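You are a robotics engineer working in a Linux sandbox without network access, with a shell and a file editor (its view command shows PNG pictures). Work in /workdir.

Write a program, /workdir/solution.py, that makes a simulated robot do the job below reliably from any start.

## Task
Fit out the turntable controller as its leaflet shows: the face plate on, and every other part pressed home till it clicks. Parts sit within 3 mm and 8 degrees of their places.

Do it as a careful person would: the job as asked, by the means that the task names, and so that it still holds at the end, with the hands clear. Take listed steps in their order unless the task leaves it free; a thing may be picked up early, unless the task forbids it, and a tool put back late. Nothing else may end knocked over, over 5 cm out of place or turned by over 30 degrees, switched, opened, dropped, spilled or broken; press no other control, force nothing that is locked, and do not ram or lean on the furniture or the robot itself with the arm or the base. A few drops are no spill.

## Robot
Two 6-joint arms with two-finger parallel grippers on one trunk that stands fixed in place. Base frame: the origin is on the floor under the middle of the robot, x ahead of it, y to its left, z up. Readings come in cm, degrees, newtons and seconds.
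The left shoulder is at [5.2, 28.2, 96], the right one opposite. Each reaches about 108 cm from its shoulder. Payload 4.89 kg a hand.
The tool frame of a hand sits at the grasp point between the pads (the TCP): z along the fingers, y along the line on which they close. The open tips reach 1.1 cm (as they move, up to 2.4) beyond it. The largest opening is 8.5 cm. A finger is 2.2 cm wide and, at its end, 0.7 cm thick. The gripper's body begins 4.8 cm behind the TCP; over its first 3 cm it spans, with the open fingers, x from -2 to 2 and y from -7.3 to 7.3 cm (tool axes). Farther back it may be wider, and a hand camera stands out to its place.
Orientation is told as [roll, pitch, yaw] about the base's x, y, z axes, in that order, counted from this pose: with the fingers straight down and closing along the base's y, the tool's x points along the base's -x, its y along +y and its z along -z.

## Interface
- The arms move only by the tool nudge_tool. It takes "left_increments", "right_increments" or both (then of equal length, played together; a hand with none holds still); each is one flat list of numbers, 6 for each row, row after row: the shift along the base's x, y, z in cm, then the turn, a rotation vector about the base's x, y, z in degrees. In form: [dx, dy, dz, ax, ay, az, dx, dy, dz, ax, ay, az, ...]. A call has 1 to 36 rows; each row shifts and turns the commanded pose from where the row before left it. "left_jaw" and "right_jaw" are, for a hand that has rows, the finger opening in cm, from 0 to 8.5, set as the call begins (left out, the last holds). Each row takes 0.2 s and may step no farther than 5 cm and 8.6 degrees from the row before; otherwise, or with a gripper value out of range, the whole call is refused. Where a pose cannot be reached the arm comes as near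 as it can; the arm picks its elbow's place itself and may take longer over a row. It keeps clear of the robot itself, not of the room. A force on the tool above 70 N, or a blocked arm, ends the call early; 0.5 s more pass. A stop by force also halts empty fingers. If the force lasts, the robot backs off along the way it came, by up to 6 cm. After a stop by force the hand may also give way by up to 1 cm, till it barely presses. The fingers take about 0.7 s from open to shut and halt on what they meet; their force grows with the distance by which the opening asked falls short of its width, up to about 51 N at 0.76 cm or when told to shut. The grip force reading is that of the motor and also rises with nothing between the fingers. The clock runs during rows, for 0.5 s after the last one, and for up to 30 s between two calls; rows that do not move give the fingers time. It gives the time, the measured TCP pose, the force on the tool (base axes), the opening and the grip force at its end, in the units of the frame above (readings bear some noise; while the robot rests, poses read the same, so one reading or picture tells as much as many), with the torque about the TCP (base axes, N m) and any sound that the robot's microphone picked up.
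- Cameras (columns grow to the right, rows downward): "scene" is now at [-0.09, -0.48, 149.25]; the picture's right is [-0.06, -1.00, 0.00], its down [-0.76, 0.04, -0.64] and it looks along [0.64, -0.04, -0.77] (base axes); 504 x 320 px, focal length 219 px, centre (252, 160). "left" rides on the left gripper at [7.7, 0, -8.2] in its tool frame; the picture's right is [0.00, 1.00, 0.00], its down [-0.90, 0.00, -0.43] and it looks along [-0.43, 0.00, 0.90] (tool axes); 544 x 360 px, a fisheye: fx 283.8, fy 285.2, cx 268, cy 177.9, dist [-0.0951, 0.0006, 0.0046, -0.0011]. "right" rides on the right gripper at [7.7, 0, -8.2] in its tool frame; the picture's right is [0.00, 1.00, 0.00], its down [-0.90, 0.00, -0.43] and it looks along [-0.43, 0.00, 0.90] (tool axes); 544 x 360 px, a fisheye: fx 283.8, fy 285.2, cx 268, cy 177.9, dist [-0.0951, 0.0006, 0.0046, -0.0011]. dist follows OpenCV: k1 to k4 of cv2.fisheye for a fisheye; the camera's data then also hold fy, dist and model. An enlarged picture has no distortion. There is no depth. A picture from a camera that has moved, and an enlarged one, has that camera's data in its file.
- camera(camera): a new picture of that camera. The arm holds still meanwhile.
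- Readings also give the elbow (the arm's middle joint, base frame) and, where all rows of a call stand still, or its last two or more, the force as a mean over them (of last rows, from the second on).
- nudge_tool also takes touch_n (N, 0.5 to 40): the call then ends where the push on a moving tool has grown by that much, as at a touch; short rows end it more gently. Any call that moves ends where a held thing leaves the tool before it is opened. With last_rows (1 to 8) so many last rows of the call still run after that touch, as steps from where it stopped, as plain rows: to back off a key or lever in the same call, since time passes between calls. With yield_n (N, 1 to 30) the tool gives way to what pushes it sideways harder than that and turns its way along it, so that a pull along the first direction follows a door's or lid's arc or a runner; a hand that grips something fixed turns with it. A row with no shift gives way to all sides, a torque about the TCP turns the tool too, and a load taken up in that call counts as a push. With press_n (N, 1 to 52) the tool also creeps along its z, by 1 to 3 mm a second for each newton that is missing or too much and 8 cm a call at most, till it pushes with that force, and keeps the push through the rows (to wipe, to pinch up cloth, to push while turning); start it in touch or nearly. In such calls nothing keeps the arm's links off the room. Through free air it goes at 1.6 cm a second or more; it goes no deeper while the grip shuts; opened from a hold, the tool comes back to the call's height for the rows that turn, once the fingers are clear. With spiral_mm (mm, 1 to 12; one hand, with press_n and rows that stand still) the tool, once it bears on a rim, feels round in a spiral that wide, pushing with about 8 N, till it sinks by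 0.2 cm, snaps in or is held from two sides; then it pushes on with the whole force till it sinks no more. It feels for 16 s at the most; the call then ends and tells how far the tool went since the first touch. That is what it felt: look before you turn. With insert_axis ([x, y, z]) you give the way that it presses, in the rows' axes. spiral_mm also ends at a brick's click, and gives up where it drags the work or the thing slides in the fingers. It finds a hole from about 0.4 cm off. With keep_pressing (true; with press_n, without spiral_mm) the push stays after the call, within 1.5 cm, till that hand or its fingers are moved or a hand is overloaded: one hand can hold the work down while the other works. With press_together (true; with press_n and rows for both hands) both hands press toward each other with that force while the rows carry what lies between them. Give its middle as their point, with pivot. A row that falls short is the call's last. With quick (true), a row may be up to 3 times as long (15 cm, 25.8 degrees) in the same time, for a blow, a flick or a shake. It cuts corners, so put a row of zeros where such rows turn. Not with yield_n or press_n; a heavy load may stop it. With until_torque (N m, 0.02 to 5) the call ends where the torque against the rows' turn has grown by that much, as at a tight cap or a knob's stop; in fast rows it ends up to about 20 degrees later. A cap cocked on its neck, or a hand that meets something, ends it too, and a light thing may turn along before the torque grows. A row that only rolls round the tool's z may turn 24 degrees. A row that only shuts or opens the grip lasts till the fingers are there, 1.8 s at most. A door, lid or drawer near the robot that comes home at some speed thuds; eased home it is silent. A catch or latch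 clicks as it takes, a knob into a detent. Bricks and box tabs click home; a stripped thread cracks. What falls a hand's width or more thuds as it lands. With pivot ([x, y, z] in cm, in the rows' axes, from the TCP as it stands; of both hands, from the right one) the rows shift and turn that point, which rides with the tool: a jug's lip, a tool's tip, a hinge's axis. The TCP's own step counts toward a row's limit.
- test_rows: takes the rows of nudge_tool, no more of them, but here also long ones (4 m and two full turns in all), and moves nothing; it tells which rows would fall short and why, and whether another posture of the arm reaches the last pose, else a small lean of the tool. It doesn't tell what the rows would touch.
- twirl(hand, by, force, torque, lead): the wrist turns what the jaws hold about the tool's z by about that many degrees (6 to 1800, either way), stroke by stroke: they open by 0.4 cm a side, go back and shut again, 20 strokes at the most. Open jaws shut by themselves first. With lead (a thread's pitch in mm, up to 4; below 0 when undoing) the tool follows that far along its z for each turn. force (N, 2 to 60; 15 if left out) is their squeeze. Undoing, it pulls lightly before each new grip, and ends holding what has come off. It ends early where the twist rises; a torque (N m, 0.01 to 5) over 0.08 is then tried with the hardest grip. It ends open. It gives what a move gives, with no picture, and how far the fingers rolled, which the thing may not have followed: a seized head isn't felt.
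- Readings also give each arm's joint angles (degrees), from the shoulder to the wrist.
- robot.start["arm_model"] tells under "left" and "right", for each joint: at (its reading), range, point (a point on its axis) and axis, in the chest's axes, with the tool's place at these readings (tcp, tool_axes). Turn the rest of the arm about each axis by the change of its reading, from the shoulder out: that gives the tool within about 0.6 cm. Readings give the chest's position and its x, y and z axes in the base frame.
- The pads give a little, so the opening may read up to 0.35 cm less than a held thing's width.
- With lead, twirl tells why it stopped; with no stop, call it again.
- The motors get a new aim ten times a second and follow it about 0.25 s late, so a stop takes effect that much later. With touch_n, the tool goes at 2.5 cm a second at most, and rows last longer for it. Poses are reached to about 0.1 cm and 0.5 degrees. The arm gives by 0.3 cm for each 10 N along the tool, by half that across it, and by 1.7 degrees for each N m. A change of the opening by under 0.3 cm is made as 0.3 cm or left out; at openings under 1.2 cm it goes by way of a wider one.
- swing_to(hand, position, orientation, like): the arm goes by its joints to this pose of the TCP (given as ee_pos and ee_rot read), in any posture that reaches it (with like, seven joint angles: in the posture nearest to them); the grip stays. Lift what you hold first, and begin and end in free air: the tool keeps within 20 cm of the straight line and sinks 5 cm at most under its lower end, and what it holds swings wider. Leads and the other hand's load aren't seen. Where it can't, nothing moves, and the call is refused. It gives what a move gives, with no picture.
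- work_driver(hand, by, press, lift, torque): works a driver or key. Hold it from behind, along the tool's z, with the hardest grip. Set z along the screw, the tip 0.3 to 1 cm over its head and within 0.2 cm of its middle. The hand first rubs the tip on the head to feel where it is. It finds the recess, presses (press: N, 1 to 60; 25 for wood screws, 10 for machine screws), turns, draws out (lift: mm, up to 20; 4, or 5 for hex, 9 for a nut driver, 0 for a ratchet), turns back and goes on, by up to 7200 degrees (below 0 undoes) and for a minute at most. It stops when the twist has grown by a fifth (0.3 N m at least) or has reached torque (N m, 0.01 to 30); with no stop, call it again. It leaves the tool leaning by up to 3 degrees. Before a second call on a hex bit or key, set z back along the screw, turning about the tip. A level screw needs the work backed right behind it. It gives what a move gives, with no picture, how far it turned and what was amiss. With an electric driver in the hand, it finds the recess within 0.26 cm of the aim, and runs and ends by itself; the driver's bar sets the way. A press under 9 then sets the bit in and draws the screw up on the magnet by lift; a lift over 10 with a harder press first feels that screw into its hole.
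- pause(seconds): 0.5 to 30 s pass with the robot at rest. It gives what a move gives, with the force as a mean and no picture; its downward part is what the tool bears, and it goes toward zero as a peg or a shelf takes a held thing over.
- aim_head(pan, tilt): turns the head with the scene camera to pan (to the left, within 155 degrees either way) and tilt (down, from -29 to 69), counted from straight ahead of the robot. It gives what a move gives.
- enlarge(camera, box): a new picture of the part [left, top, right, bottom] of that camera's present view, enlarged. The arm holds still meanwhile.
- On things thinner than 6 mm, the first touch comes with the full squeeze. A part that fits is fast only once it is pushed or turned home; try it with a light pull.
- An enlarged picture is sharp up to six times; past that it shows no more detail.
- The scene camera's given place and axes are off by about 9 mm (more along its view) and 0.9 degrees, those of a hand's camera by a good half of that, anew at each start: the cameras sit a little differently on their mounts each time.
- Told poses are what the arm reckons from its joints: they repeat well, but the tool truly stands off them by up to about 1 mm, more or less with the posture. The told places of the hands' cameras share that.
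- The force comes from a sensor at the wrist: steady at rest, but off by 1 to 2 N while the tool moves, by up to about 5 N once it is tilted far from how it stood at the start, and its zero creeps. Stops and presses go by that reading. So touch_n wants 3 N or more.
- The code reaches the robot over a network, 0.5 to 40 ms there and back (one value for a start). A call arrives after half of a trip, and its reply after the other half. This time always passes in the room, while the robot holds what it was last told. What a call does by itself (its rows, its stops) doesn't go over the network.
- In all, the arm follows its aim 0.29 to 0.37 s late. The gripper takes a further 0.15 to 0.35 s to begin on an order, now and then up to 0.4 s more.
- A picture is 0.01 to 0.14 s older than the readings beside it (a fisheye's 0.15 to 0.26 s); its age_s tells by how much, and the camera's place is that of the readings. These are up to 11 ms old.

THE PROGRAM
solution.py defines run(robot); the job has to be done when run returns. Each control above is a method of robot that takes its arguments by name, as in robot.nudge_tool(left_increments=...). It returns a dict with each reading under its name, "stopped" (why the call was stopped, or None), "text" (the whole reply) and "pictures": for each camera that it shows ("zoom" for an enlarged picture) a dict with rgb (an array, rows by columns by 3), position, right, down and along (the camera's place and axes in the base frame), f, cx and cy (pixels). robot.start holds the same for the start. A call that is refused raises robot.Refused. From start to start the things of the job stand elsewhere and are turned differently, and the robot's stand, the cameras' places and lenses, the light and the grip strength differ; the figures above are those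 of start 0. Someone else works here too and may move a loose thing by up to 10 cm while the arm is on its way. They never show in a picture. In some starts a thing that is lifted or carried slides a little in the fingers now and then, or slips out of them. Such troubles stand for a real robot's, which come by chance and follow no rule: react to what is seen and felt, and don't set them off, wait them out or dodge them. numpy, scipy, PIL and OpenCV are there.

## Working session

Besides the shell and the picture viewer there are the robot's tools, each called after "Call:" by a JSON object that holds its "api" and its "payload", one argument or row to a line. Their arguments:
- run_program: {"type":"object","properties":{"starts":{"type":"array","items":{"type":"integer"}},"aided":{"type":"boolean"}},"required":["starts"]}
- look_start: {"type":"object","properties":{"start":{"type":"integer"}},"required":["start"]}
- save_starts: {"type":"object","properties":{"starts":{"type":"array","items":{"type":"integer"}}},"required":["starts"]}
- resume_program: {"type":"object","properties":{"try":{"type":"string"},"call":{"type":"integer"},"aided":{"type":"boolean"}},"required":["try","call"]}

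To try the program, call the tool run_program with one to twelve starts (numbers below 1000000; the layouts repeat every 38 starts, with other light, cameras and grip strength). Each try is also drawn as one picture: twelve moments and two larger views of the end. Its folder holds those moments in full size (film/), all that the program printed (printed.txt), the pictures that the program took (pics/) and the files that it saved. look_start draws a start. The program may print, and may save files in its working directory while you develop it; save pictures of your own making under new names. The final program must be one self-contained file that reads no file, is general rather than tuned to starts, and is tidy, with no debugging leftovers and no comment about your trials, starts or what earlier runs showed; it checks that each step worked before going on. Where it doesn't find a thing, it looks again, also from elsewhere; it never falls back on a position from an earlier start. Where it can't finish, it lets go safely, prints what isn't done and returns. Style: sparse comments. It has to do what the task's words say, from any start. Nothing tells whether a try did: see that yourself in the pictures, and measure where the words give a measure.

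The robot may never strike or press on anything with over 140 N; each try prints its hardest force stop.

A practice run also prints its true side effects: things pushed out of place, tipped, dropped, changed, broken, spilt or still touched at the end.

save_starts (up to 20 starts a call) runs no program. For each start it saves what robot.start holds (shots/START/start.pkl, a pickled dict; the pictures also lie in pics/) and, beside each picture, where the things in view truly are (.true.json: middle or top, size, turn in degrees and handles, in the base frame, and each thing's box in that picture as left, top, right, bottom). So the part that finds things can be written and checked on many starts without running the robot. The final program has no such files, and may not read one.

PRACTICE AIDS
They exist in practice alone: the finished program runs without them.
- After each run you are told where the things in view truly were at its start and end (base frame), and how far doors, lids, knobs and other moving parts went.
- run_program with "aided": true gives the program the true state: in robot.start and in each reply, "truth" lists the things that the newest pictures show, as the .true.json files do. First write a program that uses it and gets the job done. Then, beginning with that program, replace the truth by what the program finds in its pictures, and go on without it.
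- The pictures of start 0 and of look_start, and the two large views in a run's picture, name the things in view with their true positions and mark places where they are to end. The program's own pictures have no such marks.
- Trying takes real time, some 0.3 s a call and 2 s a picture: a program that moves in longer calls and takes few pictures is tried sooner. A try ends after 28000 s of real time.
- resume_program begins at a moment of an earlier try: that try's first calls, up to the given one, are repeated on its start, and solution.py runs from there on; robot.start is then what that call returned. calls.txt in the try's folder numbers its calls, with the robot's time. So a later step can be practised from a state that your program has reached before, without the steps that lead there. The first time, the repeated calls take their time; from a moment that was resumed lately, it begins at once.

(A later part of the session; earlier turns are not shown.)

```bash
cd /workdir && ls && wc -l src/* && cat src/m_work.py
```

```text
bench_parts.py
build.py
core.py
dev.py
ds.py
g.pkl
g2.pkl
g3.pkl
g4.pkl
lg.py
lib0.py
mont.py
odd.py
pics
runs
shots
simplan.py
solution.py
src
src_v1
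start0
t1.py
t2.py
t3.py
t4.py
t5.py
t6.py
t7.py
tab.py
tr.py
u1.py
u2.py
u3.py
u4.py
u5.py
u6.py
x_data.py
x_drop.py
x_job.py
x_log.py
x_look.py
x_probe.py
x_run.py
   68 src/a_head.py
  119 src/b_shape.py
  137 src/c_view.py
   97 src/d_models.py
   74 src/e_arm.py
   89 src/f_room.py
   76 src/g_colour.py
  114 src/h_pose.py
  217 src/i_find.py
   98 src/j_hand.py
  352 src/k_bench.py
  249 src/l_plan.py
  335 src/m_work.py
 2025 total

# ---------------------------------------------------------------- doing the job

FORCES = 8, 17, 27, 38, 52


class Step:
    """A part, its pose on the chassis, and how far it sinks from where it first meets its seat."""

    def __init__(self, name, xy, height=PCB, depth=RIM - PCB):
        self.name, self.seat, self.depth = name, pose(p=(*xy, height)), depth
        self.kind, self.snaps = KINDS[name], name != "face plate"

    def nearest(self, T):
        """The seat, spun as far as the part's symmetry allows towards pose T on the chassis."""
        if self.kind.round:
            return pose(swing(T[:3, 2], Z) @ T[:3, :3], self.seat[:3, 3])
        return self.seat @ pose(turn(Z, 180 * (self.snaps and T[0, 0] < 0)))

    def misplaced(self, T):
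        """How far a part at pose T is from the seat: sideways, upward and in degrees."""
        off = T[:3, 3] - self.seat[:3, 3]
        return np.hypot(*off[:2]), off[2], np.linalg.norm(turn_between(T, self.nearest(T)))

    def entered(self, T):
        aside, above, turned = self.misplaced(T)
        return aside < 0.3 and above < (self.depth + 0.15 if self.snaps else 0.8) and turned < 11

    def home(self, T):
        aside, above, turned = self.misplaced(T)
        return aside < 0.25 and above < 0.2 and turned < 6


LEAFLET = [Step("relay", BORES["relay"][0]), Step("capacitor", CAP_RING),
           Step("fuse carrier", BORES["fuse 1"][0]), Step("fuse carrier", BORES["fuse 2"][0]),
           Step("short plug", BORES["short"][0]), Step("long plug", BORES["long"][0]), Step("timer", BORES["timer"][0]),
           Step("face plate", (0, LAMP[1]), 3.35, 1.55), Step("knob", SHAFTS[0], 5.0, 1.15),
           Step("knob", SHAFTS[1], 5.0, 1.15), Step("lens", LAMP, 4.87, 0.85)]


def overlap(kind, T, view):
    """How well a part at pose T covers the patch of its colour: 0 to 1."""
    outline = outline_near(view, kind.colour, carry(T, kind.middle), 0.5)
    if outline is None:
        return 0.0
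    a, b = cv2.convexHull(outline), cv2.convexHull(np.float32(view.project(carry(T, kind.corners))))
    return cv2.intersectConvexConvex(a, b)[0] / max(cv2.contourArea(a), cv2.contourArea(b))


class Fitter:
    def __init__(self, robot):
        self.bench = Bench(robot)
        self.done = []

    # -- finding and taking

    def fetch(self, name):
        """A loose part of this kind, looked at closely; the bench is searched anew while there is none."""
        bench, colour = self.bench, KINDS[name].colour
        for again in range(4):
            if again and not (again == 2 and bench.search_chassis(name, bench.review())):
                bench.survey()
            while True:
                known = [part for part in bench.loose if part.name == name]
                if known:
                    return known[0]
                unknown = [part for part in bench.loose if part.colour == colour and part.name is None]
                if not unknown:
                    break
                bench.inspect(unknown[0])
        return None

    def recover(self, part, T, views=None):
        """Looks for a part that was last known at pose T, and then for whatever else has moved."""
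        bench, point = self.bench, carry(T, part.kind.middle)
        if bench.on_chassis(point, 4) and bench.search_chassis(part.name, views or bench.review()):
            return
        guess = Part(part.colour, np.array([*point[:2], bench.level + 0.8]), T=shifted(T, (bench.level - T[2, 3]) * Z))
        bench.loose.insert(0, guess)
        if bench.on_chassis(point) or not bench.inspect(guess):
            bench.survey()

    def confirm(self, part, view):
        """Checks that a part still lies where it was seen, and sharpens its pose."""
        give = (0.5, 0.5, 0.08), (1.5, 1.5, 8)
        T, support = firm_match(part.kind.shape, part.T, [view], 0.3, give, 0.45)
        plain = part.colour != "white" and not self.bench.on_chassis(part.point, 1.5)
        if support < 0.25 or (plain and support + overlap(part.kind, T, view) < 1.05):
            return False
        part.put(T)
        return True

    def pick(self, part, move):
        bench, hand = self.bench, move.hand
        if not bench.travel(hand, bench.over(hand, part.T @ move.grasp, OPEN), OPEN):
            return False
        if not self.confirm(part, hand.photo(part.point, part.kind.radius + 2.2, bench.screens())):
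            return False
        goal = part.T @ move.grasp
        way = way_out(goal)
        hand.send([STILL] * 3, jaw=move.gape)
        near = shifted(goal, 0.6 * way)
        if hand.slide(shifted(goal, 4.5 * way)) and hand.slide(near, 0.5, touch_n=5):
            hand.settle(near, 0.15)
            if not hand.slide(goal, 0.1, rest=1, touch_n=4):
                hand.slide(shifted(hand.T, 0.12 * way), rest=1)
        if np.linalg.norm(hand.T[:3, 3] - goal[:3, 3]) < 0.45:
            hand.grip(0)
            if abs(hand.opening - move.width) < 0.35:
                held = inverse(hand.T) @ part.T
                R = swing(held[:3, :3] @ move.grasp[:3, 1], Y) @ held[:3, :3]
                part.put(pose(R, carry(held, part.kind.middle) * (1, 0, 1) - R @ part.kind.middle))
                bench.loose.remove(part)
                hand.load = part
                hand.slide(shifted(hand.T, 1.5 * way), 0.5)
                return True
            hand.grip(move.gape)
        hand.slide(shifted(hand.T, 3 * way), 1)
        return False

    def check_load(self, hand, view, slack):
        """Measures how the part sits in the fingers, where it may have slid; tells whether it was made out."""
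        part, view, fits = hand.load, view.within(hand.T), []
        for slid, swung in ((0, 0), (0.6, 0), (0, 14), (0, -14), (1.2, 0), (0.6, 28), (0.6, -28)):
            R = turn(Y, swung)
            guess = pose(R, part.point - R @ part.point + slid * Z) @ part.T
            give = (slack, 0.1, slack), (1, 25 * slack, 1)
            fits.append(firm_match(part.kind.shape, guess, [view], 0.3, give, 0.45))
            if fits[-1][1] > 0.5:
                break
            slack = 0.4
        T, support = max(fits, key=lambda fit: fit[1] + 0.08 * (fit is fits[0]))
        if support > 0.25:
            part.put(T)
        return support > 0.25

    def fits_at(self, hand, T):
        """Whether the hand, without its load, has room at pose T."""
        bench = self.bench
        boxes = np.vstack([body_boxes(hand.side, T), moved(finger_boxes(hand.opening), T)])
        return Posture(hand.side, T).ok and clearance(boxes, np.vstack([bench.ground(), bench.standing()]))[0] > -0.12

    # -- putting down

    def let_go(self, hand, wider):
        part, hand.load = hand.load, None
        part.put(hand.T @ part.T)
        hand.grip(hand.opening + wider)
        hand.slide(shifted(hand.T, 2.5 * Z), 0.8)
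        return part

    def set_down(self, hand, goal, tool):
        """Lowers the load till it touches: to the goal, or if it sits ill in the fingers with the hand at pose tool."""
        bench, part = self.bench, hand.load
        if not bench.travel(hand, bench.over(hand, tool)):
            tool = shifted(hand.T, (tool[2, 3] - hand.T[2, 3]) * Z)
        seen = self.check_load(hand, hand.photo(carry(hand.T, part.point), part.kind.radius + 1.2), 0.2)
        now = hand.T @ part.T
        better = pose(swing(now[:3, :3] @ goal[2, :3], goal[:3, :3] @ goal[2, :3]) @ now[:3, :3], goal[:3, 3]) @ inverse(part.T)
        if seen and np.linalg.norm(better[:3, 3] - tool[:3, 3]) < 2.5 and self.fits_at(hand, better):
            tool = better
        hand.slide(pose(tool[:3, :3], (*tool[:2, 3], max(hand.T[2, 3], tool[2, 3] + 1.5))))
        if hand.slide(shifted(tool, 0.6 * Z), 0.4, touch_n=5):
            hand.slide(shifted(tool, -1.2 * Z), 0.07, touch_n=3)
        self.let_go(hand, 1.6)
        placed, tipped = at_rest(part.kind, part.T)
        if seen and tipped < 12 and abs(lowest(part.kind, placed) - bench.level) < 0.5:
            part.put(shifted(placed, (bench.level - lowest(part.kind, placed)) * Z))
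            bench.loose.insert(0, part)
        else:
            self.recover(part, part.T)

    def line_up(self, hand, step):
        """Brings the load just over its seat, by what the camera shows of both. Gives the hand's pose for home."""
        bench, part, chassis = self.bench, hand.load, self.bench.chassis
        for round_ in range(4):
            view = hand.photo(carry(chassis, step.seat[:3, 3] + step.depth * Z), 7 if round_ else 9)
            if not self.check_load(hand, view, 0.1 if round_ else 0.2):
                return None
            view.blockers += part.kind.shape.placed(hand.T @ part.T)
            chassis, support = firm_match(bench.assembly, chassis, [view], 0.3, CHASSIS_GIVE, 0.6)
            goal = chassis @ step.nearest(inverse(chassis) @ hand.T @ part.T) @ inverse(part.T)
            if support < 0.4 or not self.fits_at(hand, goal):
                return None
            off = hand.T[:3, 3] - goal[:3, 3]
            if np.hypot(*off[:2]) < 0.3 and off[2] < step.depth + 0.9:
                hand.settle(shifted(goal, max(off[2], step.depth + 0.25) * Z), 0.08)
                return goal
            hand.slide(shifted(goal, max(off[2], step.depth + 0.5) * Z))
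            hand.slide(shifted(goal, (step.depth + 0.5) * Z), 0.4, rest=3, touch_n=5)
        return None

    def insert(self, move, step):
        """Presses the load into its seat and lets go. Tells whether it clicked; None if it is still held."""
        bench, hand = self.bench, move.hand
        if not bench.travel(hand, bench.over(hand, move.goal @ move.grasp)):
            return None
        for feel in ({}, {"spiral_mm": 4}):
            goal = self.line_up(hand, step)
            if goal is None:
                return None
            if not step.snaps:
                hand.slide(shifted(goal, 0.3 * Z), 0.15, touch_n=4)
            clicked = hand.press(FORCES if step.snaps else FORCES[:1], **feel)
            if clicked or hand.T[2, 3] - goal[2, 3] < 0.45:
                self.let_go(hand, LET_GO)
                return clicked
            hand.slide(shifted(goal, (step.depth + 0.6) * Z), 0.3, rest=3)
        return None

    def push(self, part, step):
        """Presses a part that stands in its seat with the shut finger tips. Tells whether it clicked."""
        bench, top = self.bench, carry(part.T, part.kind.size[2] * Z)
        if not step.snaps:
            top = carry(part.T, (2.9, 0, part.kind.size[2]))
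        choices = [(hand, pose(upright(heading(bench.chassis) + yaw), top + tip_reach(0) * Z))
                   for hand in bench.hands for yaw in range(0, 360, 30)]
        room = bench.standing()

        def dislike(choice):
            hand, T = choice
            gap = clearance(hand.boxes(T, 0), room, -step.depth / 2 * Z[None], 1.0)[0]
            return 20 * (hand is not bench.hand) + 0.1 * abs(Posture(hand.side, T).wrist[2]) - 100 * gap

        for hand, T in sorted((c for c in choices if Posture(c[0].side, c[1]).ok), key=dislike)[:4]:
            bench.use(hand)
            if bench.travel(hand, bench.over(hand, T, OPEN), 0):
                hand.slide(shifted(T, 0.5 * Z), 0.4, touch_n=5)
                hand.settle(shifted(T, 0.5 * Z), 0.12)
                clicked = hand.press(FORCES if step.snaps else FORCES[:2])
                hand.slide(shifted(hand.T, 3 * Z), 1)
                return clicked
        return False

    # -- the steps

    def check(self, part, step, clicked, pushed):
        """Looks at a part that was left in its seat. If it is home it joins the assembly, else it is loose again."""
        bench, views = self.bench, self.bench.review()
        seat = step.nearest(inverse(bench.chassis) @ part.T)
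        fits = [match(step.kind.shape, bench.chassis @ shifted(seat, up * step.depth * Z), list(views.values()),
                      (0.14, 0.08, 0.05, 0.03), (0.3, 5)) for up in (0, 0.45, 0.9)]
        T, support = max(fits, key=lambda fit: fit[1])
        seen, local = support > 0.3, inverse(bench.chassis) @ T
        if clicked or (seen and step.home(local) and (pushed or not step.snaps)):
            part.put(seat)
            bench.fitted.append(part)
            bench.assembly = bench.assembly.joined(step.kind.shape, seat)
            bench.record = views
            return True
        if seen and step.entered(local):
            part.put(T)
            bench.loose.insert(0, part)
        else:
            self.recover(part, part.T, views)
        return False

    def handle(self, part, step, shunned):
        """Makes one move with a part. Tells whether it clicked; None if it wasn't left in its seat."""
        bench, origin = self.bench, part.T
        move = Planner(bench, part, bench.chassis @ step.seat, shunned).best()
        if move is None:
            bench.loose.remove(part)
            self.recover(part, origin)
            return None
        hand = move.hand
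        try:
            if not self.pick(part, move):
                shunned.append((origin @ move.grasp)[:3, :3])
                bench.loose.remove(part)
                self.recover(part, origin)
            elif not move.seated:
                part.shifts += move.goal[2, :3] @ origin[2, :3] > 0.9
                self.set_down(hand, move.goal, move.goal @ move.grasp)
            else:
                clicked = self.insert(move, step)
                if clicked is not None:
                    return clicked
                shunned.append((origin @ move.grasp)[:3, :3])
                self.set_down(hand, origin, origin @ move.grasp)
                bench.record = bench.review()
        except Slipped:
            self.let_go(hand, 0)
            self.recover(part, part.T)
        return None

    def fit(self, step):
        bench, shunned, pushes = self.bench, [], 0
        for _ in range(12):
            part = self.fetch(step.name)
            if part is None:
                break
            push = pushes < 2 and step.entered(inverse(bench.chassis) @ part.T)
            pushes = pushes + 1 if push else 0
            if push:
                bench.loose.remove(part)
            clicked = self.push(part, step) if push else self.handle(part, step, shunned)
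            if clicked is not None and self.check(part, step, clicked, push):
                return True
        return False

    def work(self):
        bench = self.bench
        bench.find_board()
        bench.find_chassis()
        bench.use(bench.hand)
        bench.survey()
        bench.record = bench.review()
        for step in LEAFLET:
            if not self.fit(step):
                raise GiveUp(f"the {step.name} could not be fitted")
            self.done.append(step)

    def finish(self):
        """Lowers whatever is still held, lets go of it and takes both hands away."""
        bench = self.bench
        for hand in bench.hands:
            if hand.load:
                hand.load = None
                hand.slide(shifted(hand.T, -12 * Z), 0.3, touch_n=4)
                hand.grip(hand.opening + 1.5)
        for hand in sorted(bench.hands, key=lambda hand: hand is not bench.hand):
            bench.withdraw(hand) if bench.board is None else bench.park(hand)


def run(robot):
    fitter = Fitter(robot)
    try:
        fitter.work()
    except (GiveUp, robot.Refused) as reason:
        print("Stopped:", reason)
    finally:
        fitter.finish()
    left = [step.name for step in LEAFLET if step not in fitter.done]
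    print("Not fitted: " + ", ".join(left) if left else "All parts are fitted.")
```

```bash
cd /workdir && cat src/a_head.py src/b_shape.py src/c_view.py
```

```text
"""Fits out the turntable controller: finds each part, stands it up, and presses it home."""
import copy
import heapq
import re

import cv2
import numpy as np
from scipy.optimize import least_squares
from scipy.spatial.transform import Rotation

X, Y, Z = np.eye(3)


# ---------------------------------------------------------------- poses

def unit(v):
    v = np.asarray(v, float)
    return v / np.maximum(np.linalg.norm(v, axis=-1, keepdims=True), 1e-12)


def turn(axis, degrees):
    return cv2.Rodrigues(unit(axis) * np.radians(degrees))[0]


def pose(R=None, p=(0, 0, 0)):
    T = np.eye(4)
    T[:3, :3] = np.eye(3) if R is None else R
    T[:3, 3] = p
    return T


def inverse(T):
    return pose(T[:3, :3].T, -T[:3, :3].T @ T[:3, 3])


def carry(T, points):
    return np.asarray(points, float) @ T[:3, :3].T + T[:3, 3]


def shifted(T, by):
    return pose(T[:3, :3], T[:3, 3] + by)


def turn_between(A, B):
    """Rotation vector, in degrees about the base's axes, from pose A to pose B."""
    return Rotation.from_matrix(B[:3, :3] @ A[:3, :3].T).as_rotvec(degrees=True)


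def angle(a, b):
    return np.degrees(np.arccos(np.clip(unit(a) @ unit(b), -1, 1)))


def swing(a, b):
    """The least rotation that takes direction a to direction b."""
    axis = np.cross(a, b)
    if np.linalg.norm(axis) < 1e-9:
        axis = np.cross(a, X if abs(unit(a)[0]) < 0.9 else Y)
    return turn(axis, angle(a, b))


def heading(T):
    return np.degrees(np.arctan2(T[1, 0], T[0, 0]))


def spaced(a, b, step):
    n = max(1, int(round(abs(b - a) / step)))
    return a + (b - a) * (np.arange(n) + 0.5) / n


# ---------------------------------------------------------------- shapes

class Shape:
    """Edge samples to match in pictures, and convex solids that hide what lies behind them.

    A sample holds a point, its tangent, the normals of its two faces, the edge's rounding,
    and whether it also shows as a crease when both faces are in view.
    """

    def __init__(self, step=0.2):
        self.step = step
        self.rows = np.zeros((0, 14))
        self.solids = []
        self.corners = []

    def add(self, points, tangent, a, b, rounding=0.0, crease=True):
        n = len(points)
        columns = [np.broadcast_to(v, (n, 3)) for v in (points, tangent, a, b)]
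        self.rows = np.vstack([self.rows, np.hstack(columns + [np.tile([rounding, crease], (n, 1))])])
        return self

    def line(self, p, q, a, b=None, rounding=0.0, crease=True):
        p, q = np.array(p, float), np.array(q, float)
        length = np.linalg.norm(q - p)
        points = p + np.outer(spaced(0, length, self.step), unit(q - p))
        return self.add(points, unit(q - p), a, a if b is None else b, rounding, crease)

    def frame(self, middle, size, a, b=None, rounding=0.0):
        """A level rectangle; its face normals are given as (outward, upward)."""
        b = a if b is None else b
        for out, along in ((X, Y), (-X, Y), (Y, X), (-Y, X)):
            mid = np.array(middle) + out * (np.abs(out[:2]) @ size / 2 - rounding)
            half = along * (along[:2] @ size / 2 - rounding)
            self.line(mid - half, mid + half, unit(a[0] * out + a[1] * Z), unit(b[0] * out + b[1] * Z), rounding)
        return self

    def ring(self, middle, radius, a, b=None, rounding=0.0, crease=True):
        """A level circle; its face normals are given as (outward, upward)."""
        b = a if b is None else b
        t = spaced(0, 2 * np.pi, min(0.4, self.step / radius))
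        out = np.stack([np.cos(t), np.sin(t), 0 * t], 1)
        return self.add(np.array(middle) + (radius - rounding) * out, np.cross(Z, out),
                        unit(a[0] * out + a[1] * Z), unit(b[0] * out + b[1] * Z), rounding, crease)

    def block(self, xy, size, low, high, rounding=0.0, under=True):
        x, y = xy
        self.frame((x, y, high - rounding), size, (1, 0), (0, 1), rounding)
        if under:
            self.frame((x, y, low + rounding), size, (1, 0), (0, -1), rounding)
        for i in (-1, 1):
            for j in (-1, 1):
                c = (x + i * (size[0] / 2 - rounding), y + j * (size[1] / 2 - rounding))
                self.line((*c, low + rounding), (*c, high - rounding), i * X, j * Y, rounding)
        return self.solid_box((x, y, (low + high) / 2), (*size, high - low), rounding / 2)

    def rod(self, xy, radius, low, high, rounding=0.0):
        """The two side outlines of an upright cylinder."""
        axis = np.array([(*xy, z) for z in spaced(low + rounding, high - rounding, self.step)])
        for side in (Z, -Z):
            self.add(axis, side, 0 * Z, 0 * Z, radius)
        t = np.arange(16) * np.pi / 8
        out = np.stack([np.cos(t), np.sin(t), 0 * t], 1)
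        reach = out[:, :2] @ xy + 0.97 * radius - rounding / 2 - 0.02
        caps = [[0, 0, 1, high - rounding / 2 - 0.02], [0, 0, -1, -low - rounding / 2 - 0.02]]
        self.solids.append(np.vstack([np.column_stack([out, reach]), caps]))
        self.corners.append(np.vstack([radius * out + (*xy, z) for z in (low, high)]))
        return self

    def solid_box(self, middle, size, shrink=0.0):
        normals = np.vstack([np.eye(3), -np.eye(3)])
        half = np.array(size) / 2
        self.solids.append(np.column_stack([normals, normals @ middle + np.tile(half, 2) - shrink - 0.02]))
        self.corners.append(middle + half * np.array([(i, j, k) for i in (-1, 1) for j in (-1, 1) for k in (-1, 1)]))
        return self

    def placed(self, T):
        """The solids as they stand at pose T."""
        return [np.column_stack([s[:, :3] @ T[:3, :3].T, s[:, 3] + s[:, :3] @ T[:3, :3].T @ T[:3, 3]])
                for s in self.solids]

    def joined(self, other, T):
        """This shape with another one at pose T."""
        both, rows = Shape(), other.rows.copy()
        rows[:, :12] = (rows[:, :12].reshape(-1, 3) @ T[:3, :3].T).reshape(-1, 12)
        rows[:, :3] += T[:3, 3]
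        both.rows, both.solids = np.vstack([self.rows, rows]), self.solids + other.placed(T)
        return both

    def outline(self, eye):
        """The edges that face an eye at this point: rows, points, tangents, and which are contours."""
        P, T, A, B = (self.rows[:, i:i + 3] for i in (0, 3, 6, 9))
        rounding, crease = self.rows[:, 12], self.rows[:, 13] > 0
        ray = unit(P - eye)
        a, b = -(A * ray).sum(1), -(B * ray).sum(1)
        round_side = ~A.any(1)
        contour = ((a > 0) != (b > 0)) | round_side
        across = unit(np.cross(T, ray))
        across[(across * (A + B)).sum(1) < 0] *= -1
        points = P + rounding[:, None] * np.where(contour[:, None], across, unit(A + B))
        keep = (contour | (crease & (np.minimum(a, b) > 0.05))) & (np.abs((T * ray).sum(1)) < 0.95)
        rows = np.flatnonzero(keep)
        rows = rows[~hidden(points[rows], eye, self.solids)]
        return rows, points[rows], across[rows], contour[rows]


def hidden(points, eye, solids):
    """Which points have one of the solids between them and the eye."""
    out = np.zeros(len(points), bool)
    ray = eye - points
    for s in solids:
        slope = ray @ s[:, :3].T
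        slope[np.abs(slope) < 1e-9] = 1e-9
        t = (s[:, 3] - points @ s[:, :3].T) / slope
        enter = np.where(slope < 0, t, 0).max(1)
        leave = np.where(slope > 0, t, 1).min(1)
        out |= np.maximum(enter, 0) < np.minimum(leave, 1)
    return out


# ---------------------------------------------------------------- matching shapes to pictures

def told_camera(picture):
    axes = np.column_stack([picture["right"], picture["down"], picture["along"]])
    return pose(Rotation.from_matrix(axes).as_matrix(), picture["position"])


class View:
    """An undistorted picture, where it was taken from, and the solids that block it."""

    def __init__(self, picture, correction=np.eye(4), blockers=(), cast=np.zeros(2)):
        self.rgb = np.ascontiguousarray(picture["rgb"])
        self.soft = cv2.GaussianBlur(self.rgb.astype(np.float32), (0, 0), 0.9)
        self.cast = cast
        self.f = picture["f"]
        self.centre = np.array([picture["cx"], picture["cy"]]) - 0.5
        self.size = np.array(self.rgb.shape[1::-1])
        self.told = told_camera(picture)
        self.T = self.told @ correction
        self.blockers = list(blockers)
        self.news = None

    @property
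    def eye(self):
        return self.T[:3, 3]

    def within(self, T):
        """The same view, told in the frame that stands at pose T."""
        view, R = copy.copy(self), T[:3, :3]
        view.T = inverse(T) @ self.T
        view.blockers = [np.column_stack([s[:, :3] @ R, s[:, 3] - s[:, :3] @ T[:3, 3]]) for s in self.blockers]
        return view

    def local(self, points):
        return (np.asarray(points, float) - self.eye) @ self.T[:3, :3]

    def project(self, points):
        q = self.local(points)
        return self.centre + self.f * q[..., :2] / np.maximum(q[..., 2:], 1e-3)

    def rays(self, pixels):
        q = (np.asarray(pixels, float) - self.centre) / self.f
        return unit(np.concatenate([q, np.ones_like(q[..., :1])], -1) @ self.T[:3, :3].T)

    def on_level(self, pixels, z):
        d = self.rays(pixels)
        return self.eye + d * (z - self.eye[2]) / np.minimum(d[..., 2:], -1e-3)

    def shows(self, pixels, border=3):
        return ((pixels > border) & (pixels < self.size - 1 - border)).all(-1)

    def scale(self, point):
        return self.f / max(self.local(point)[2], 1.0)

    def unblocked(self):
        grid = np.stack(np.meshgrid(*(spaced(0, n, 8) for n in self.size)), -1)
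        covered = hidden(self.eye + 20 * self.rays(grid.reshape(-1, 2)), self.eye, self.blockers)
        return cv2.resize(np.float32(~covered).reshape(grid.shape[:2]), tuple(self.size.tolist()))

    def sample(self, pixels, image=None):
        px = np.asarray(pixels, np.float32)
        return cv2.remap(self.soft if image is None else image, px[..., 0], px[..., 1],
                         cv2.INTER_LINEAR, borderMode=cv2.BORDER_REPLICATE)


class Edges:
    """A shape's visible edges in one view, with the picture's contrast across each."""

    def __init__(self, shape, T, view, reach, judge=None):
        rows, points, across, contour = shape.outline(carry(inverse(T), view.eye))
        world = carry(T, points)
        pixels = view.project(world)
        keep = view.shows(pixels) & ~hidden(world, view.eye, view.blockers)
        self.view, self.rows, self.points = view, rows[keep], points[keep]
        self.contour, self.pixels = contour[keep], pixels[keep]
        if not keep.any():
            return
        ray = unit(world[keep] - view.eye)
        out = across[keep] @ T[:3, :3].T
        along = view.project(world[keep] + 0.01 * np.cross(ray, out)) - self.pixels
        self.normal = unit(along[:, ::-1] * [1, -1])
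        self.normal[((view.project(world[keep] + 0.01 * out) - self.pixels) * self.normal).sum(1) < 0] *= -1
        stride = max(1.0, reach / 14)
        steps = np.arange(-int(reach / stride) - 2, int(reach / stride) + 3) * stride
        line = self.pixels[:, None] + steps[None, :, None] * self.normal[:, None]
        side = 2.0 * self.normal[:, None, ::-1] * [1, -1]
        colour = (view.sample(line - side) + view.sample(line) + view.sample(line + side)) / 3
        change = np.linalg.norm(colour[:, 2:] - colour[:, :-2], axis=2)
        change /= np.sqrt(colour[:, 1:-1].mean(2) / 128 + 0.1)
        low, mid, high = change[:, :-2], change[:, 1:-1], change[:, 2:]
        peak = (mid > low) & (mid >= high) & view.shows(line[:, 2:-2], 1)
        self.offset = steps[2:-2] + stride * 0.5 * (low - high) / np.minimum(low - 2 * mid + high, -1e-6) * peak
        self.strength = peak * mid ** 2 / (mid ** 2 + 14.0 ** 2)
        if judge:
            self.strength *= judge(self, colour)

    def pull(self, pixels, sigma):
        """For edges now at these pixels: the way to the likeliest match, and how sure it is."""
        gap = self.offset - ((pixels - self.pixels) * self.normal).sum(1)[:, None]
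        weight = self.strength * np.exp(-0.5 * (gap / sigma) ** 2)
        total = weight.sum(1)
        return (weight * gap).sum(1) / (total + 1e-9), total / (total + 0.25), weight.max(1)


def match(shape, T, views, sigmas, give=(2.0, 20.0), anchor=None, judge=None):
    """Moves pose T till the shape's edges lie on the pictures' edges.

    sigmas: the search widths in cm, round by round. give: how far the pose may stray from the
    anchor, in cm and degrees (one value each, or one for each of the base's axes).
    Returns the pose and the share of its edges that the pictures bear out.
    """
    anchor = T if anchor is None else anchor
    stiffness = 1 / np.concatenate([np.broadcast_to(give[0], 3), np.radians(np.broadcast_to(give[1], 3))]) ** 2
    support = []
    for sigma in sigmas:
        widths = [max(sigma * v.scale(T[:3, 3]), 0.9) for v in views]
        found = [(Edges(shape, T, v, 2.5 * w + 1, judge), w) for v, w in zip(views, widths)]
        for _ in range(3):
            stray = np.concatenate([anchor[:3, 3] - T[:3, 3], np.radians(turn_between(T, anchor))])
            H, g, support = np.diag(stiffness), stiffness * stray, []
            for edges, width in found:
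                if not len(edges.rows):
                    continue
                view, world = edges.view, carry(T, edges.points)
                gap, sure, best = edges.pull(view.project(world), width)
                q = view.local(world)
                slope = np.column_stack([edges.normal, -(edges.normal * q[:, :2]).sum(1) / q[:, 2]])
                slope = (slope * view.f / q[:, 2:]) @ view.T[:3, :3].T
                J = np.hstack([slope, np.cross(world - T[:3, 3], slope)])
                w = sure / (2 * width) ** 2
                H, g = H + (J.T * w) @ J, g + J.T @ (w * gap)
                support.append(best)
            d = np.linalg.solve(H, g)
            T = pose(cv2.Rodrigues(d[3:])[0] @ T[:3, :3], T[:3, 3] + d[:3])
    return T, float(np.concatenate(support).mean()) if support else 0.0
```

```bash
cd /workdir && cat src/d_models.py src/e_arm.py src/f_room.py src/g_colour.py
```

```text
# ---------------------------------------------------------------- the kit, in cm

PCB, RIM, SHOULDER = 2.8, 3.6, 4.55
BORES = {"relay": ((-7.4, 4.6), (2.46, 1.82)), "fuse 1": ((2.2, 4.6), (2.26, 0.91)),
         "fuse 2": ((6.8, 4.6), (2.26, 0.91)), "short": ((-7.4, 0.4), (1.58, 1.06)),
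         "long": ((-2.2, 0.4), (3.10, 1.06)), "timer": ((5.0, 0.4), (4.26, 1.16))}
CAP_RING, SHAFTS, LAMP = (-2.6, 4.6), ((-6.2, -4.6), (-0.4, -4.6)), (6.2, -4.6)


def chassis_shape():
    s = Shape(0.35)
    s.frame((0, 0, PCB - 0.31), (21, 14.4), (1, 0), (0, 1), 0.15)
    s.rows[:, 13] = 0
    s.frame((0, 0, PCB), (20.4, 13.8), (1, 0), (0, 1))
    s.solid_box((0, 0, PCB / 2), (21, 14.4, PCB), 0.3)
    s.step = 0.2
    for (x, y), bore in BORES.values():
        outer = np.add(bore, 0.64)
        s.frame((x, y, RIM), outer, (1, 0), (0, 1))
        s.frame((x, y, RIM - 0.1), bore, (0, 1))
        s.solid_box((x, y, (PCB + RIM - 0.1) / 2), (*outer, RIM - 0.1 - PCB))
    s.ring((*CAP_RING, RIM), 1.535, (1, 0), (0, 1)).ring((*CAP_RING, RIM), 1.26, (0, 1))
    s.solid_box((*CAP_RING, PCB + 0.35), (2.6, 2.6, 0.7))
    for xy in SHAFTS + (LAMP,):
        s.ring((*xy, SHOULDER), 0.94, (1, 0), (0, 1)).rod(xy, 0.94, PCB, SHOULDER)
    for xy in SHAFTS:
        s.ring((*xy, 6.05), 0.3, (1, 0), (1, 1), crease=False).rod(xy, 0.3, 4.95, 6.05)
        s.rod(xy, 0.46, SHOULDER, 4.95)
    return s.ring((*LAMP, 5.55), 0.52, (1, 0), (1, 1)).rod(LAMP, 0.52, SHOULDER, 5.55)


CHASSIS = chassis_shape()


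class Kind:
    """A kind of part. Its frame has the origin under its foot and z up, as it sits when fitted."""

    def __init__(self, colour, shape, size, grip, round=False):
        self.colour, self.shape, self.size = colour, shape, np.array(size, float)
        self.grip, self.round = grip, round
        self.middle = np.array([0, 0, size[2] / 2])
        self.corners = np.vstack(shape.corners)
        self.radius = np.linalg.norm(self.corners - self.middle, axis=1).max()


def plug_in(colour, size, foot):
    s = Shape(0.15).block((0, 0), size[:2], 0.82, size[2], 0.05)
    s.frame((0, 0, 0), np.subtract(foot, 0.16), (1, -0.4), (0, -1))
    for i in (-1, 1):
        for j in (-1, 1):
            xy = (i * foot[0] / 2, j * foot[1] / 2)
            s.line((*xy, 0.2), (*xy, 0.8), i * X, j * Y)
    s.solid_box((0, 0, 0.45), (*foot, 0.9), 0.07)
    return Kind(colour, s, size, (0.85, size[2]))


def capacitor():
    s = Shape(0.15).rod((0, 0), 1.24, 0, 3.9, 0.15)
    s.ring((0, 0, 3.74), 1.24, (1, 0), (0, 1), 0.16, False).ring((0, 0, 3.9), 0.99, (0, 1))
    s.ring((0, 0, 0), 1.12, (1, -1), (0, -1)).ring((0, 0, 0.15), 1.24, (1, 0), (1, -1), crease=False)
    return Kind("purple", s, (2.48, 2.48, 3.9), (0.9, 3.75), True)


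def knob():
    s = Shape(0.12).rod((0, 0), 1.08, 0, 1.2).rod((0, 0), 1.01, 1.1, 1.6, 0.15)
    s.ring((0, 0, 1.44), 1.01, (1, 0), (0, 1), 0.16, False).ring((0, 0, 1.6), 0.76, (0, 1))
    s.ring((0, 0, 0), 1.08, (1, 0), (0, -1))
    return Kind("black", s, (2.18, 2.18, 1.6), (0, 1.25), True)


def lens():
    s = Shape(0.12).rod((0, 0), 0.84, 0, 0.95).ring((0, 0, 0), 0.84, (1, 0), (0, -1))
    for a in np.radians(np.arange(5, 90, 10)):
        normals = [(np.cos(b) / 0.84, np.sin(b) / 0.68) for b in (a - 0.087, a + 0.087)]
        s.ring((0, 0, 0.95 + 0.68 * np.sin(a)), 0.84 * np.cos(a), *normals, crease=False)
    s.corners.append(s.rows[s.rows[:, 2] > 1.1, :3][::3])
    return Kind("red", s, (1.68, 1.68, 1.62), (0, 1.05), True)


def face_plate():
    s = Shape(0.3).frame((0, 0, 1.5), (19.2, 4), (1, 0), (0, 1)).solid_box((0, 0, 0.75), (19.2, 4, 1.5))
    for j in (-1, 1):
        s.line((-9.6, 2 * j, 0), (9.6, 2 * j, 0), j * Y)
    s.step = 0.1
    for (x, _), radius in zip(SHAFTS + (LAMP,), (0.48, 0.48, 0.545)):
        s.ring((x, 0, 1.5), radius, (0, 1))
    return Kind("white", s, (19.2, 4, 1.5), (0, 1.5))


KINDS = {"relay": plug_in("orange", (2.8, 2.2, 4.2), (2.4, 1.76)),
         "capacitor": capacitor(),
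         "fuse carrier": plug_in("black", (2.6, 1.2, 2.4), (2.2, 0.84)),
         "short plug": plug_in("green", (1.72, 1.3, 2.39), (1.52, 1.0)),
         "long plug": plug_in("green", (3.22, 1.3, 2.39), (3.04, 1.0)),
         "timer": plug_in("blue", (4.6, 1.5, 3.0), (4.2, 1.1)),
         "face plate": face_plate(), "knob": knob(), "lens": lens()}

# ---------------------------------------------------------------- the arms

DOWN = np.diag([-1.0, 1.0, -1.0])
MIRROR = np.diag([1.0, -1.0, 1.0, 1.0])
BASE = np.array([6.0, -42.0, 96.0])
UPPER, FORE, WRIST, SIDE, HAND = 42.5, 39.2, 10.0, 13.4, 24.2
CAMERA = pose(np.array([[0, 1, 0], [-0.9029, 0, -0.4297], [-0.4297, 0, 0.9029]]).T, (7.7, 0, -8.15))
OPEN = 8.5


def tip_reach(opening):
    """How far the finger tips stand beyond the TCP."""
    return np.sqrt(5.75 ** 2 - (opening / 2 - 0.55) ** 2) - 3.3


def upright(yaw, lean=0.0):
    """Fingers down and the camera facing along yaw; a positive lean raises the camera."""
    return turn(Z, yaw) @ turn(Y, lean) @ DOWN


class Posture:
    """The joints that put a hand at pose T. The left arm mirrors the right one."""

    def __init__(self, side, T):
        flip = MIRROR if side == "left" else np.eye(4)
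        T = flip @ T @ flip
        x, z = T[:3, 0], T[:3, 2]
        centre = T[:3, 3] - HAND * z - BASE
        self.pan = np.arctan2(centre[1], centre[0]) - np.arcsin(SIDE / max(np.hypot(*centre[:2]), SIDE))
        out = np.array([np.cos(self.pan), np.sin(self.pan), 0])
        across = np.array([-out[1], out[0], 0])
        pitch, bend = np.arctan2(z @ out, -z[2]), -np.arcsin(np.clip(z @ across, -1, 1))
        link = np.cos(pitch) * out + np.sin(pitch) * Z
        roll = np.arctan2(link @ T[:3, 1], -link @ x)
        self.wrist = np.degrees([pitch, bend, roll])
        far, high = centre @ out - WRIST * np.cos(pitch), centre[2] - WRIST * np.sin(pitch)
        self.stretch = np.hypot(far, high)
        elbow = np.arccos(np.clip((self.stretch ** 2 - UPPER ** 2 - FORE ** 2) / (2 * UPPER * FORE), -1, 1))
        lift = np.arctan2(far, high) - np.arctan2(FORE * np.sin(elbow), UPPER + FORE * np.cos(elbow))
        self.ok = 18 < self.stretch < UPPER + FORE - 0.6 and abs(self.wrist[2]) < 170 and abs(self.wrist[1]) < 70
        joints = [UPPER * (np.sin(lift) * out + np.cos(lift) * Z), far * out + high * Z, centre]
        self.elbow, self.knuckle, self.centre = (carry(flip, BASE + j) for j in joints)
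        self.across = flip[:3, :3] @ across


def pose_for(side, position, wrist):
    """The hand's pose at this position with the wrist's pitch, bend and roll as given."""
    flip = MIRROR if side == "left" else np.eye(4)
    local = turn(Y, -wrist[0]) @ turn(X, -wrist[1]) @ DOWN @ turn(Z, wrist[2])
    T = pose(DOWN, flip[:3, :3] @ position)
    for _ in range(6):
        T[:3, :3] = turn(Z, np.degrees(Posture("right", T).pan)) @ local
    return flip @ T @ flip


def glide(side, A, B, step=4.0, swivel=7.5):
    """Poses from A to B: a straight line, with the wrist's joints turning evenly."""
    a, b = Posture(side, A).wrist, Posture(side, B).wrist
    n = max(np.linalg.norm(B[:3, 3] - A[:3, 3]) / step, np.linalg.norm(b - a) / swivel,
            np.linalg.norm(turn_between(A, B)) / swivel, 1)
    shares = np.linspace(0, 1, int(np.ceil(n)) + 1)[1:-1]
    return [pose_for(side, A[:3, 3] + s * (B[:3, 3] - A[:3, 3]), a + s * (b - a)) for s in shares] + [B]


def rows_along(start, poses):
    rows = []
    for T in poses:
        row = np.concatenate([T[:3, 3] - start[:3, 3], turn_between(start, T)])
        n = int(max(np.linalg.norm(row[:3]) / 4.8, np.linalg.norm(row[3:]) / 8.4)) + 1
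        rows += [row / n] * n
        start = T
    return rows


# ---------------------------------------------------------------- keeping clear

def box(middle, size, T=np.eye(4)):
    """A box as one row: its middle, half sizes and axes, for a frame at pose T."""
    return np.concatenate([carry(T, middle), np.array(size) / 2, T[:3, :3].T.ravel()])[None]


def between(low, high, T=np.eye(4)):
    return box(np.add(low, high) / 2, np.abs(np.subtract(high, low)), T)


def moved(boxes, T):
    axes = boxes[:, 6:].reshape(-1, 3, 3) @ T[:3, :3].T
    return np.hstack([carry(T, boxes[:, :3]), boxes[:, 3:6], axes.reshape(-1, 9)])


def as_solids(boxes):
    axes = boxes[:, 6:].reshape(-1, 3, 3)
    return [np.column_stack([np.vstack([a, -a]), np.concatenate([a @ b[:3], -a @ b[:3]]) + np.tile(b[3:6], 2)])
            for a, b in zip(axes, boxes)]


def clearance(A, B, shifts=np.zeros((1, 3)), enough=3.0):
    """The least gap between boxes A and boxes B, for each shift of A; negative where they overlap."""
    a, b = A[:, 6:].reshape(-1, 3, 3), B[:, 6:].reshape(-1, 3, 3)
    span_a = (np.abs(a) * A[:, 3:6, None]).sum(1) + np.ptp(shifts, axis=0) / 2 + enough
    span_b = (np.abs(b) * B[:, 3:6, None]).sum(1)
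    apart = A[:, None, :3] + (shifts.min(0) + shifts.max(0)) / 2 - B[None, :, :3]
    i, j = np.nonzero((np.abs(apart) < span_a[:, None] + span_b[None]).all(2))
    if not len(i):
        return np.full(len(shifts), enough)
    a, b = a[i], b[j]
    axes = np.concatenate([a, b, np.cross(a[:, :, None], b[:, None]).reshape(-1, 9, 3)], 1)
    length = np.linalg.norm(axes, axis=2)
    axes = axes / np.maximum(length, 0.05)[..., None]
    radius = (np.abs(axes @ a.transpose(0, 2, 1)) * A[i, None, 3:6]).sum(2)
    radius += (np.abs(axes @ b.transpose(0, 2, 1)) * B[j, None, 3:6]).sum(2) + 99 * (length < 0.05)
    offset = axes @ (A[i, :3] - B[j, :3])[..., None] + axes @ shifts.T
    return np.minimum((np.abs(offset) - radius[..., None]).max(1).min(0), enough)


def finger_boxes(opening):
    y, tip = opening / 2, tip_reach(opening)
    return np.vstack([between((-x, side * (y + inner), tip - top), (x, side * (y + outer), tip - end))
                      for side in (-1, 1) for x, inner, outer, top, end in (
                          (1.1, 0, 0.68, 3.75, 0), (0.75, 0.6, 1.35, 4, 0.55),
                          (1.95, 0.1, 1.45, 7.5, 3.85), (1.4, 1, 3.4, 7.5, 4.4))])


HAND_BODY = np.vstack([between((-2, -7.5, -10.3), (2, 7.5, -4.8)), between((-3.8, -3.8, -19), (3.8, 3.8, -8.8)),
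                       between((-5.9, -1.8, -12.7), (-3.4, 1.8, -8.4)), between((3.7, -1, -13.2), (7, 1, -10.5)),
                       box((0, 0, -1.9), (2.9, 2.9, 3.3), CAMERA), between((-4.5, -4.5, -30), (4.5, 4.5, -19))])


def beam(p, q, width):
    return box((0, 0, 0), (width, width, np.linalg.norm(q - p) + width), pose(swing(Z, unit(q - p)), (p + q) / 2))


def body_boxes(side, T):
    """All of a hand at pose T but its fingers, with the wrist and the forearm."""
    arm = Posture(side, T)
    bend = arm.knuckle + SIDE * arm.across
    return np.vstack([moved(HAND_BODY, T), beam(bend, arm.centre, 9), beam(arm.knuckle, bend, 9),
                      beam(arm.elbow, arm.knuckle, 9)])


def part_boxes(kind, T):
    if not kind.round:
        return box(kind.middle, kind.size, T)
    size = kind.size * (1, 0.42, 1)
    return np.vstack([box(kind.middle, size, T @ pose(turn(Z, a))) for a in (0, 45, 90, 135)])


def chassis_boxes(T):
    boxes = [box((0, 0, PCB / 2), (21, 14.4, PCB), T), box((*CAP_RING, PCB), (2.9, 2.9, 1.6), T)]
    boxes += [box((*xy, PCB), (*np.add(bore, 0.64), 1.6), T) for xy, bore in BORES.values()]
    boxes += [box((*xy, PCB), (1.8, 1.8, 3.5), T) for xy in SHAFTS + (LAMP,)]
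    boxes += [box((*xy, 5), (0.7, 0.7, 2.3), T) for xy in SHAFTS] + [box((*LAMP, 5), (1, 1, 1.3), T)]
    return np.vstack(boxes)


BOARD_SIZE = (62.0, 30.0, 0.9)
SHEET = pose(turn(X, -27), (0, -9.65, 0))


def leaflet_boxes(T):
    return np.vstack([between((-21, 0, 0), (21, 6, 29.8), T @ SHEET), between((-21, -3, 0), (21, 9.7, 13), T)])


# ---------------------------------------------------------------- colours

BOARD_TINT = np.array([-0.23, 0.16])
HUES = {"red": (0, 24), "orange": (-52, 26), "green": (-148, 30), "purple": (70, 38), "blue": (130, 24)}


def tint(rgb):
    """Red and blue against green, as logarithms: zero for grey, and the same in sun and shade."""
    level = np.log(rgb + 4.0)
    return level[..., ::2] - level[..., 1:2]


def colour_cast(rgb, cast):
    """A camera's cast, from the work board; the old value where the picture shows little of it."""
    tints = tint(cv2.blur(rgb, (5, 5))[::4, ::4]).reshape(-1, 2) - BOARD_TINT
    for width in (0.16, 0.1, 0.06):
        near = np.linalg.norm(tints - cast, axis=1) < width
        if near.mean() > 0.06:
            cast = np.median(tints[near], axis=0)
    return cast


def surroundings(view, scale):
    """The prevailing colour of the 8 cm round each pixel; scale is in pixels per cm."""
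    small = cv2.resize(view.rgb, None, fx=min(1, 3 / scale), fy=min(1, 3 / scale), interpolation=cv2.INTER_AREA)
    ground = cv2.medianBlur(cv2.copyMakeBorder(small, *[12] * 4, cv2.BORDER_REFLECT), 25)[12:-12, 12:-12]
    return cv2.resize(np.float32(ground) + 1, view.rgb.shape[1::-1])


def colour_mask(view, colour, scale, dark=0.6):
    tints = tint(cv2.GaussianBlur(view.soft, (0, 0), 0.8)) - view.cast
    u, v = tints[..., 0], tints[..., 1]
    depth = np.hypot(u, v)
    if colour == "board":
        mask = np.linalg.norm(tints - 0.95 * BOARD_TINT, axis=2) < 0.13
    elif colour == "white":
        mask = (depth < 0.12) & (view.soft.mean(2) > 70)
    elif colour == "black":
        ground = surroundings(view, scale)
        ratio = view.soft.mean(2) / ground.mean(2)
        greyer = (tint(ground) - view.cast - tints) @ unit(BOARD_TINT) > 0.14
        mask = ((depth < 0.17) & (ratio < np.where(greyer, 0.88, dark))) | ((depth < 0.5) & (ratio < 0.6 * dark))
    else:
        hue, width = HUES[colour]
        mask = (np.abs((np.degrees(np.arctan2(v, u)) - hue + 180) % 360 - 180) < width) & (depth > 0.27)
        if colour == "blue":
            mask &= v + 0.45 * u > 0.16
    return mask.astype(np.uint8) if view.news is None else mask & view.news


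def blobs(mask, scale, thin=0.2):
    """The outlines of a mask's patches, without anything thinner than so many cm."""
    size = 2 * int(thin * scale / 2) + 1
    mask = cv2.morphologyEx(mask, cv2.MORPH_CLOSE, np.ones((3, 3), np.uint8))
    for outline in cv2.findContours(mask, cv2.RETR_EXTERNAL, cv2.CHAIN_APPROX_NONE)[0]:
        if cv2.contourArea(outline) > 0.02 * scale ** 2:
            cv2.drawContours(mask, [outline], 0, 1, -1)
    mask = cv2.morphologyEx(mask, cv2.MORPH_OPEN, cv2.getStructuringElement(cv2.MORPH_ELLIPSE, (size, size)))
    found = cv2.findContours(mask, cv2.RETR_EXTERNAL, cv2.CHAIN_APPROX_NONE)[0]
    return [c[:, 0].astype(np.float32) for c in found if cv2.contourArea(c) > 0.3 * scale ** 2]


def footprint(points):
    """The pose and size of the smallest level rectangle round these points, with x along its length."""
    middle, size, yaw = cv2.minAreaRect(np.float32(points[:, :2]))
    return pose(turn(Z, yaw + 90 * (size[1] > size[0])), (*middle, points[:, 2].mean())), np.sort(size)[::-1]


def outline_near(view, colour, point, reach, dark=0.6):
    """The patch of this colour that lies at a point, or within reach of it."""
    scale, pixel = view.scale(point), tuple(view.project(point))
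    found = blobs(colour_mask(view, colour, scale, dark), scale, 0.55 if colour == "black" else 0.2)
    found = [(cv2.pointPolygonTest(cv2.convexHull(c), pixel, True) / scale, c) for c in found]
    inside, outline = max(found, key=lambda pair: pair[0], default=(-99, None))
    return outline if inside > -reach else None
```

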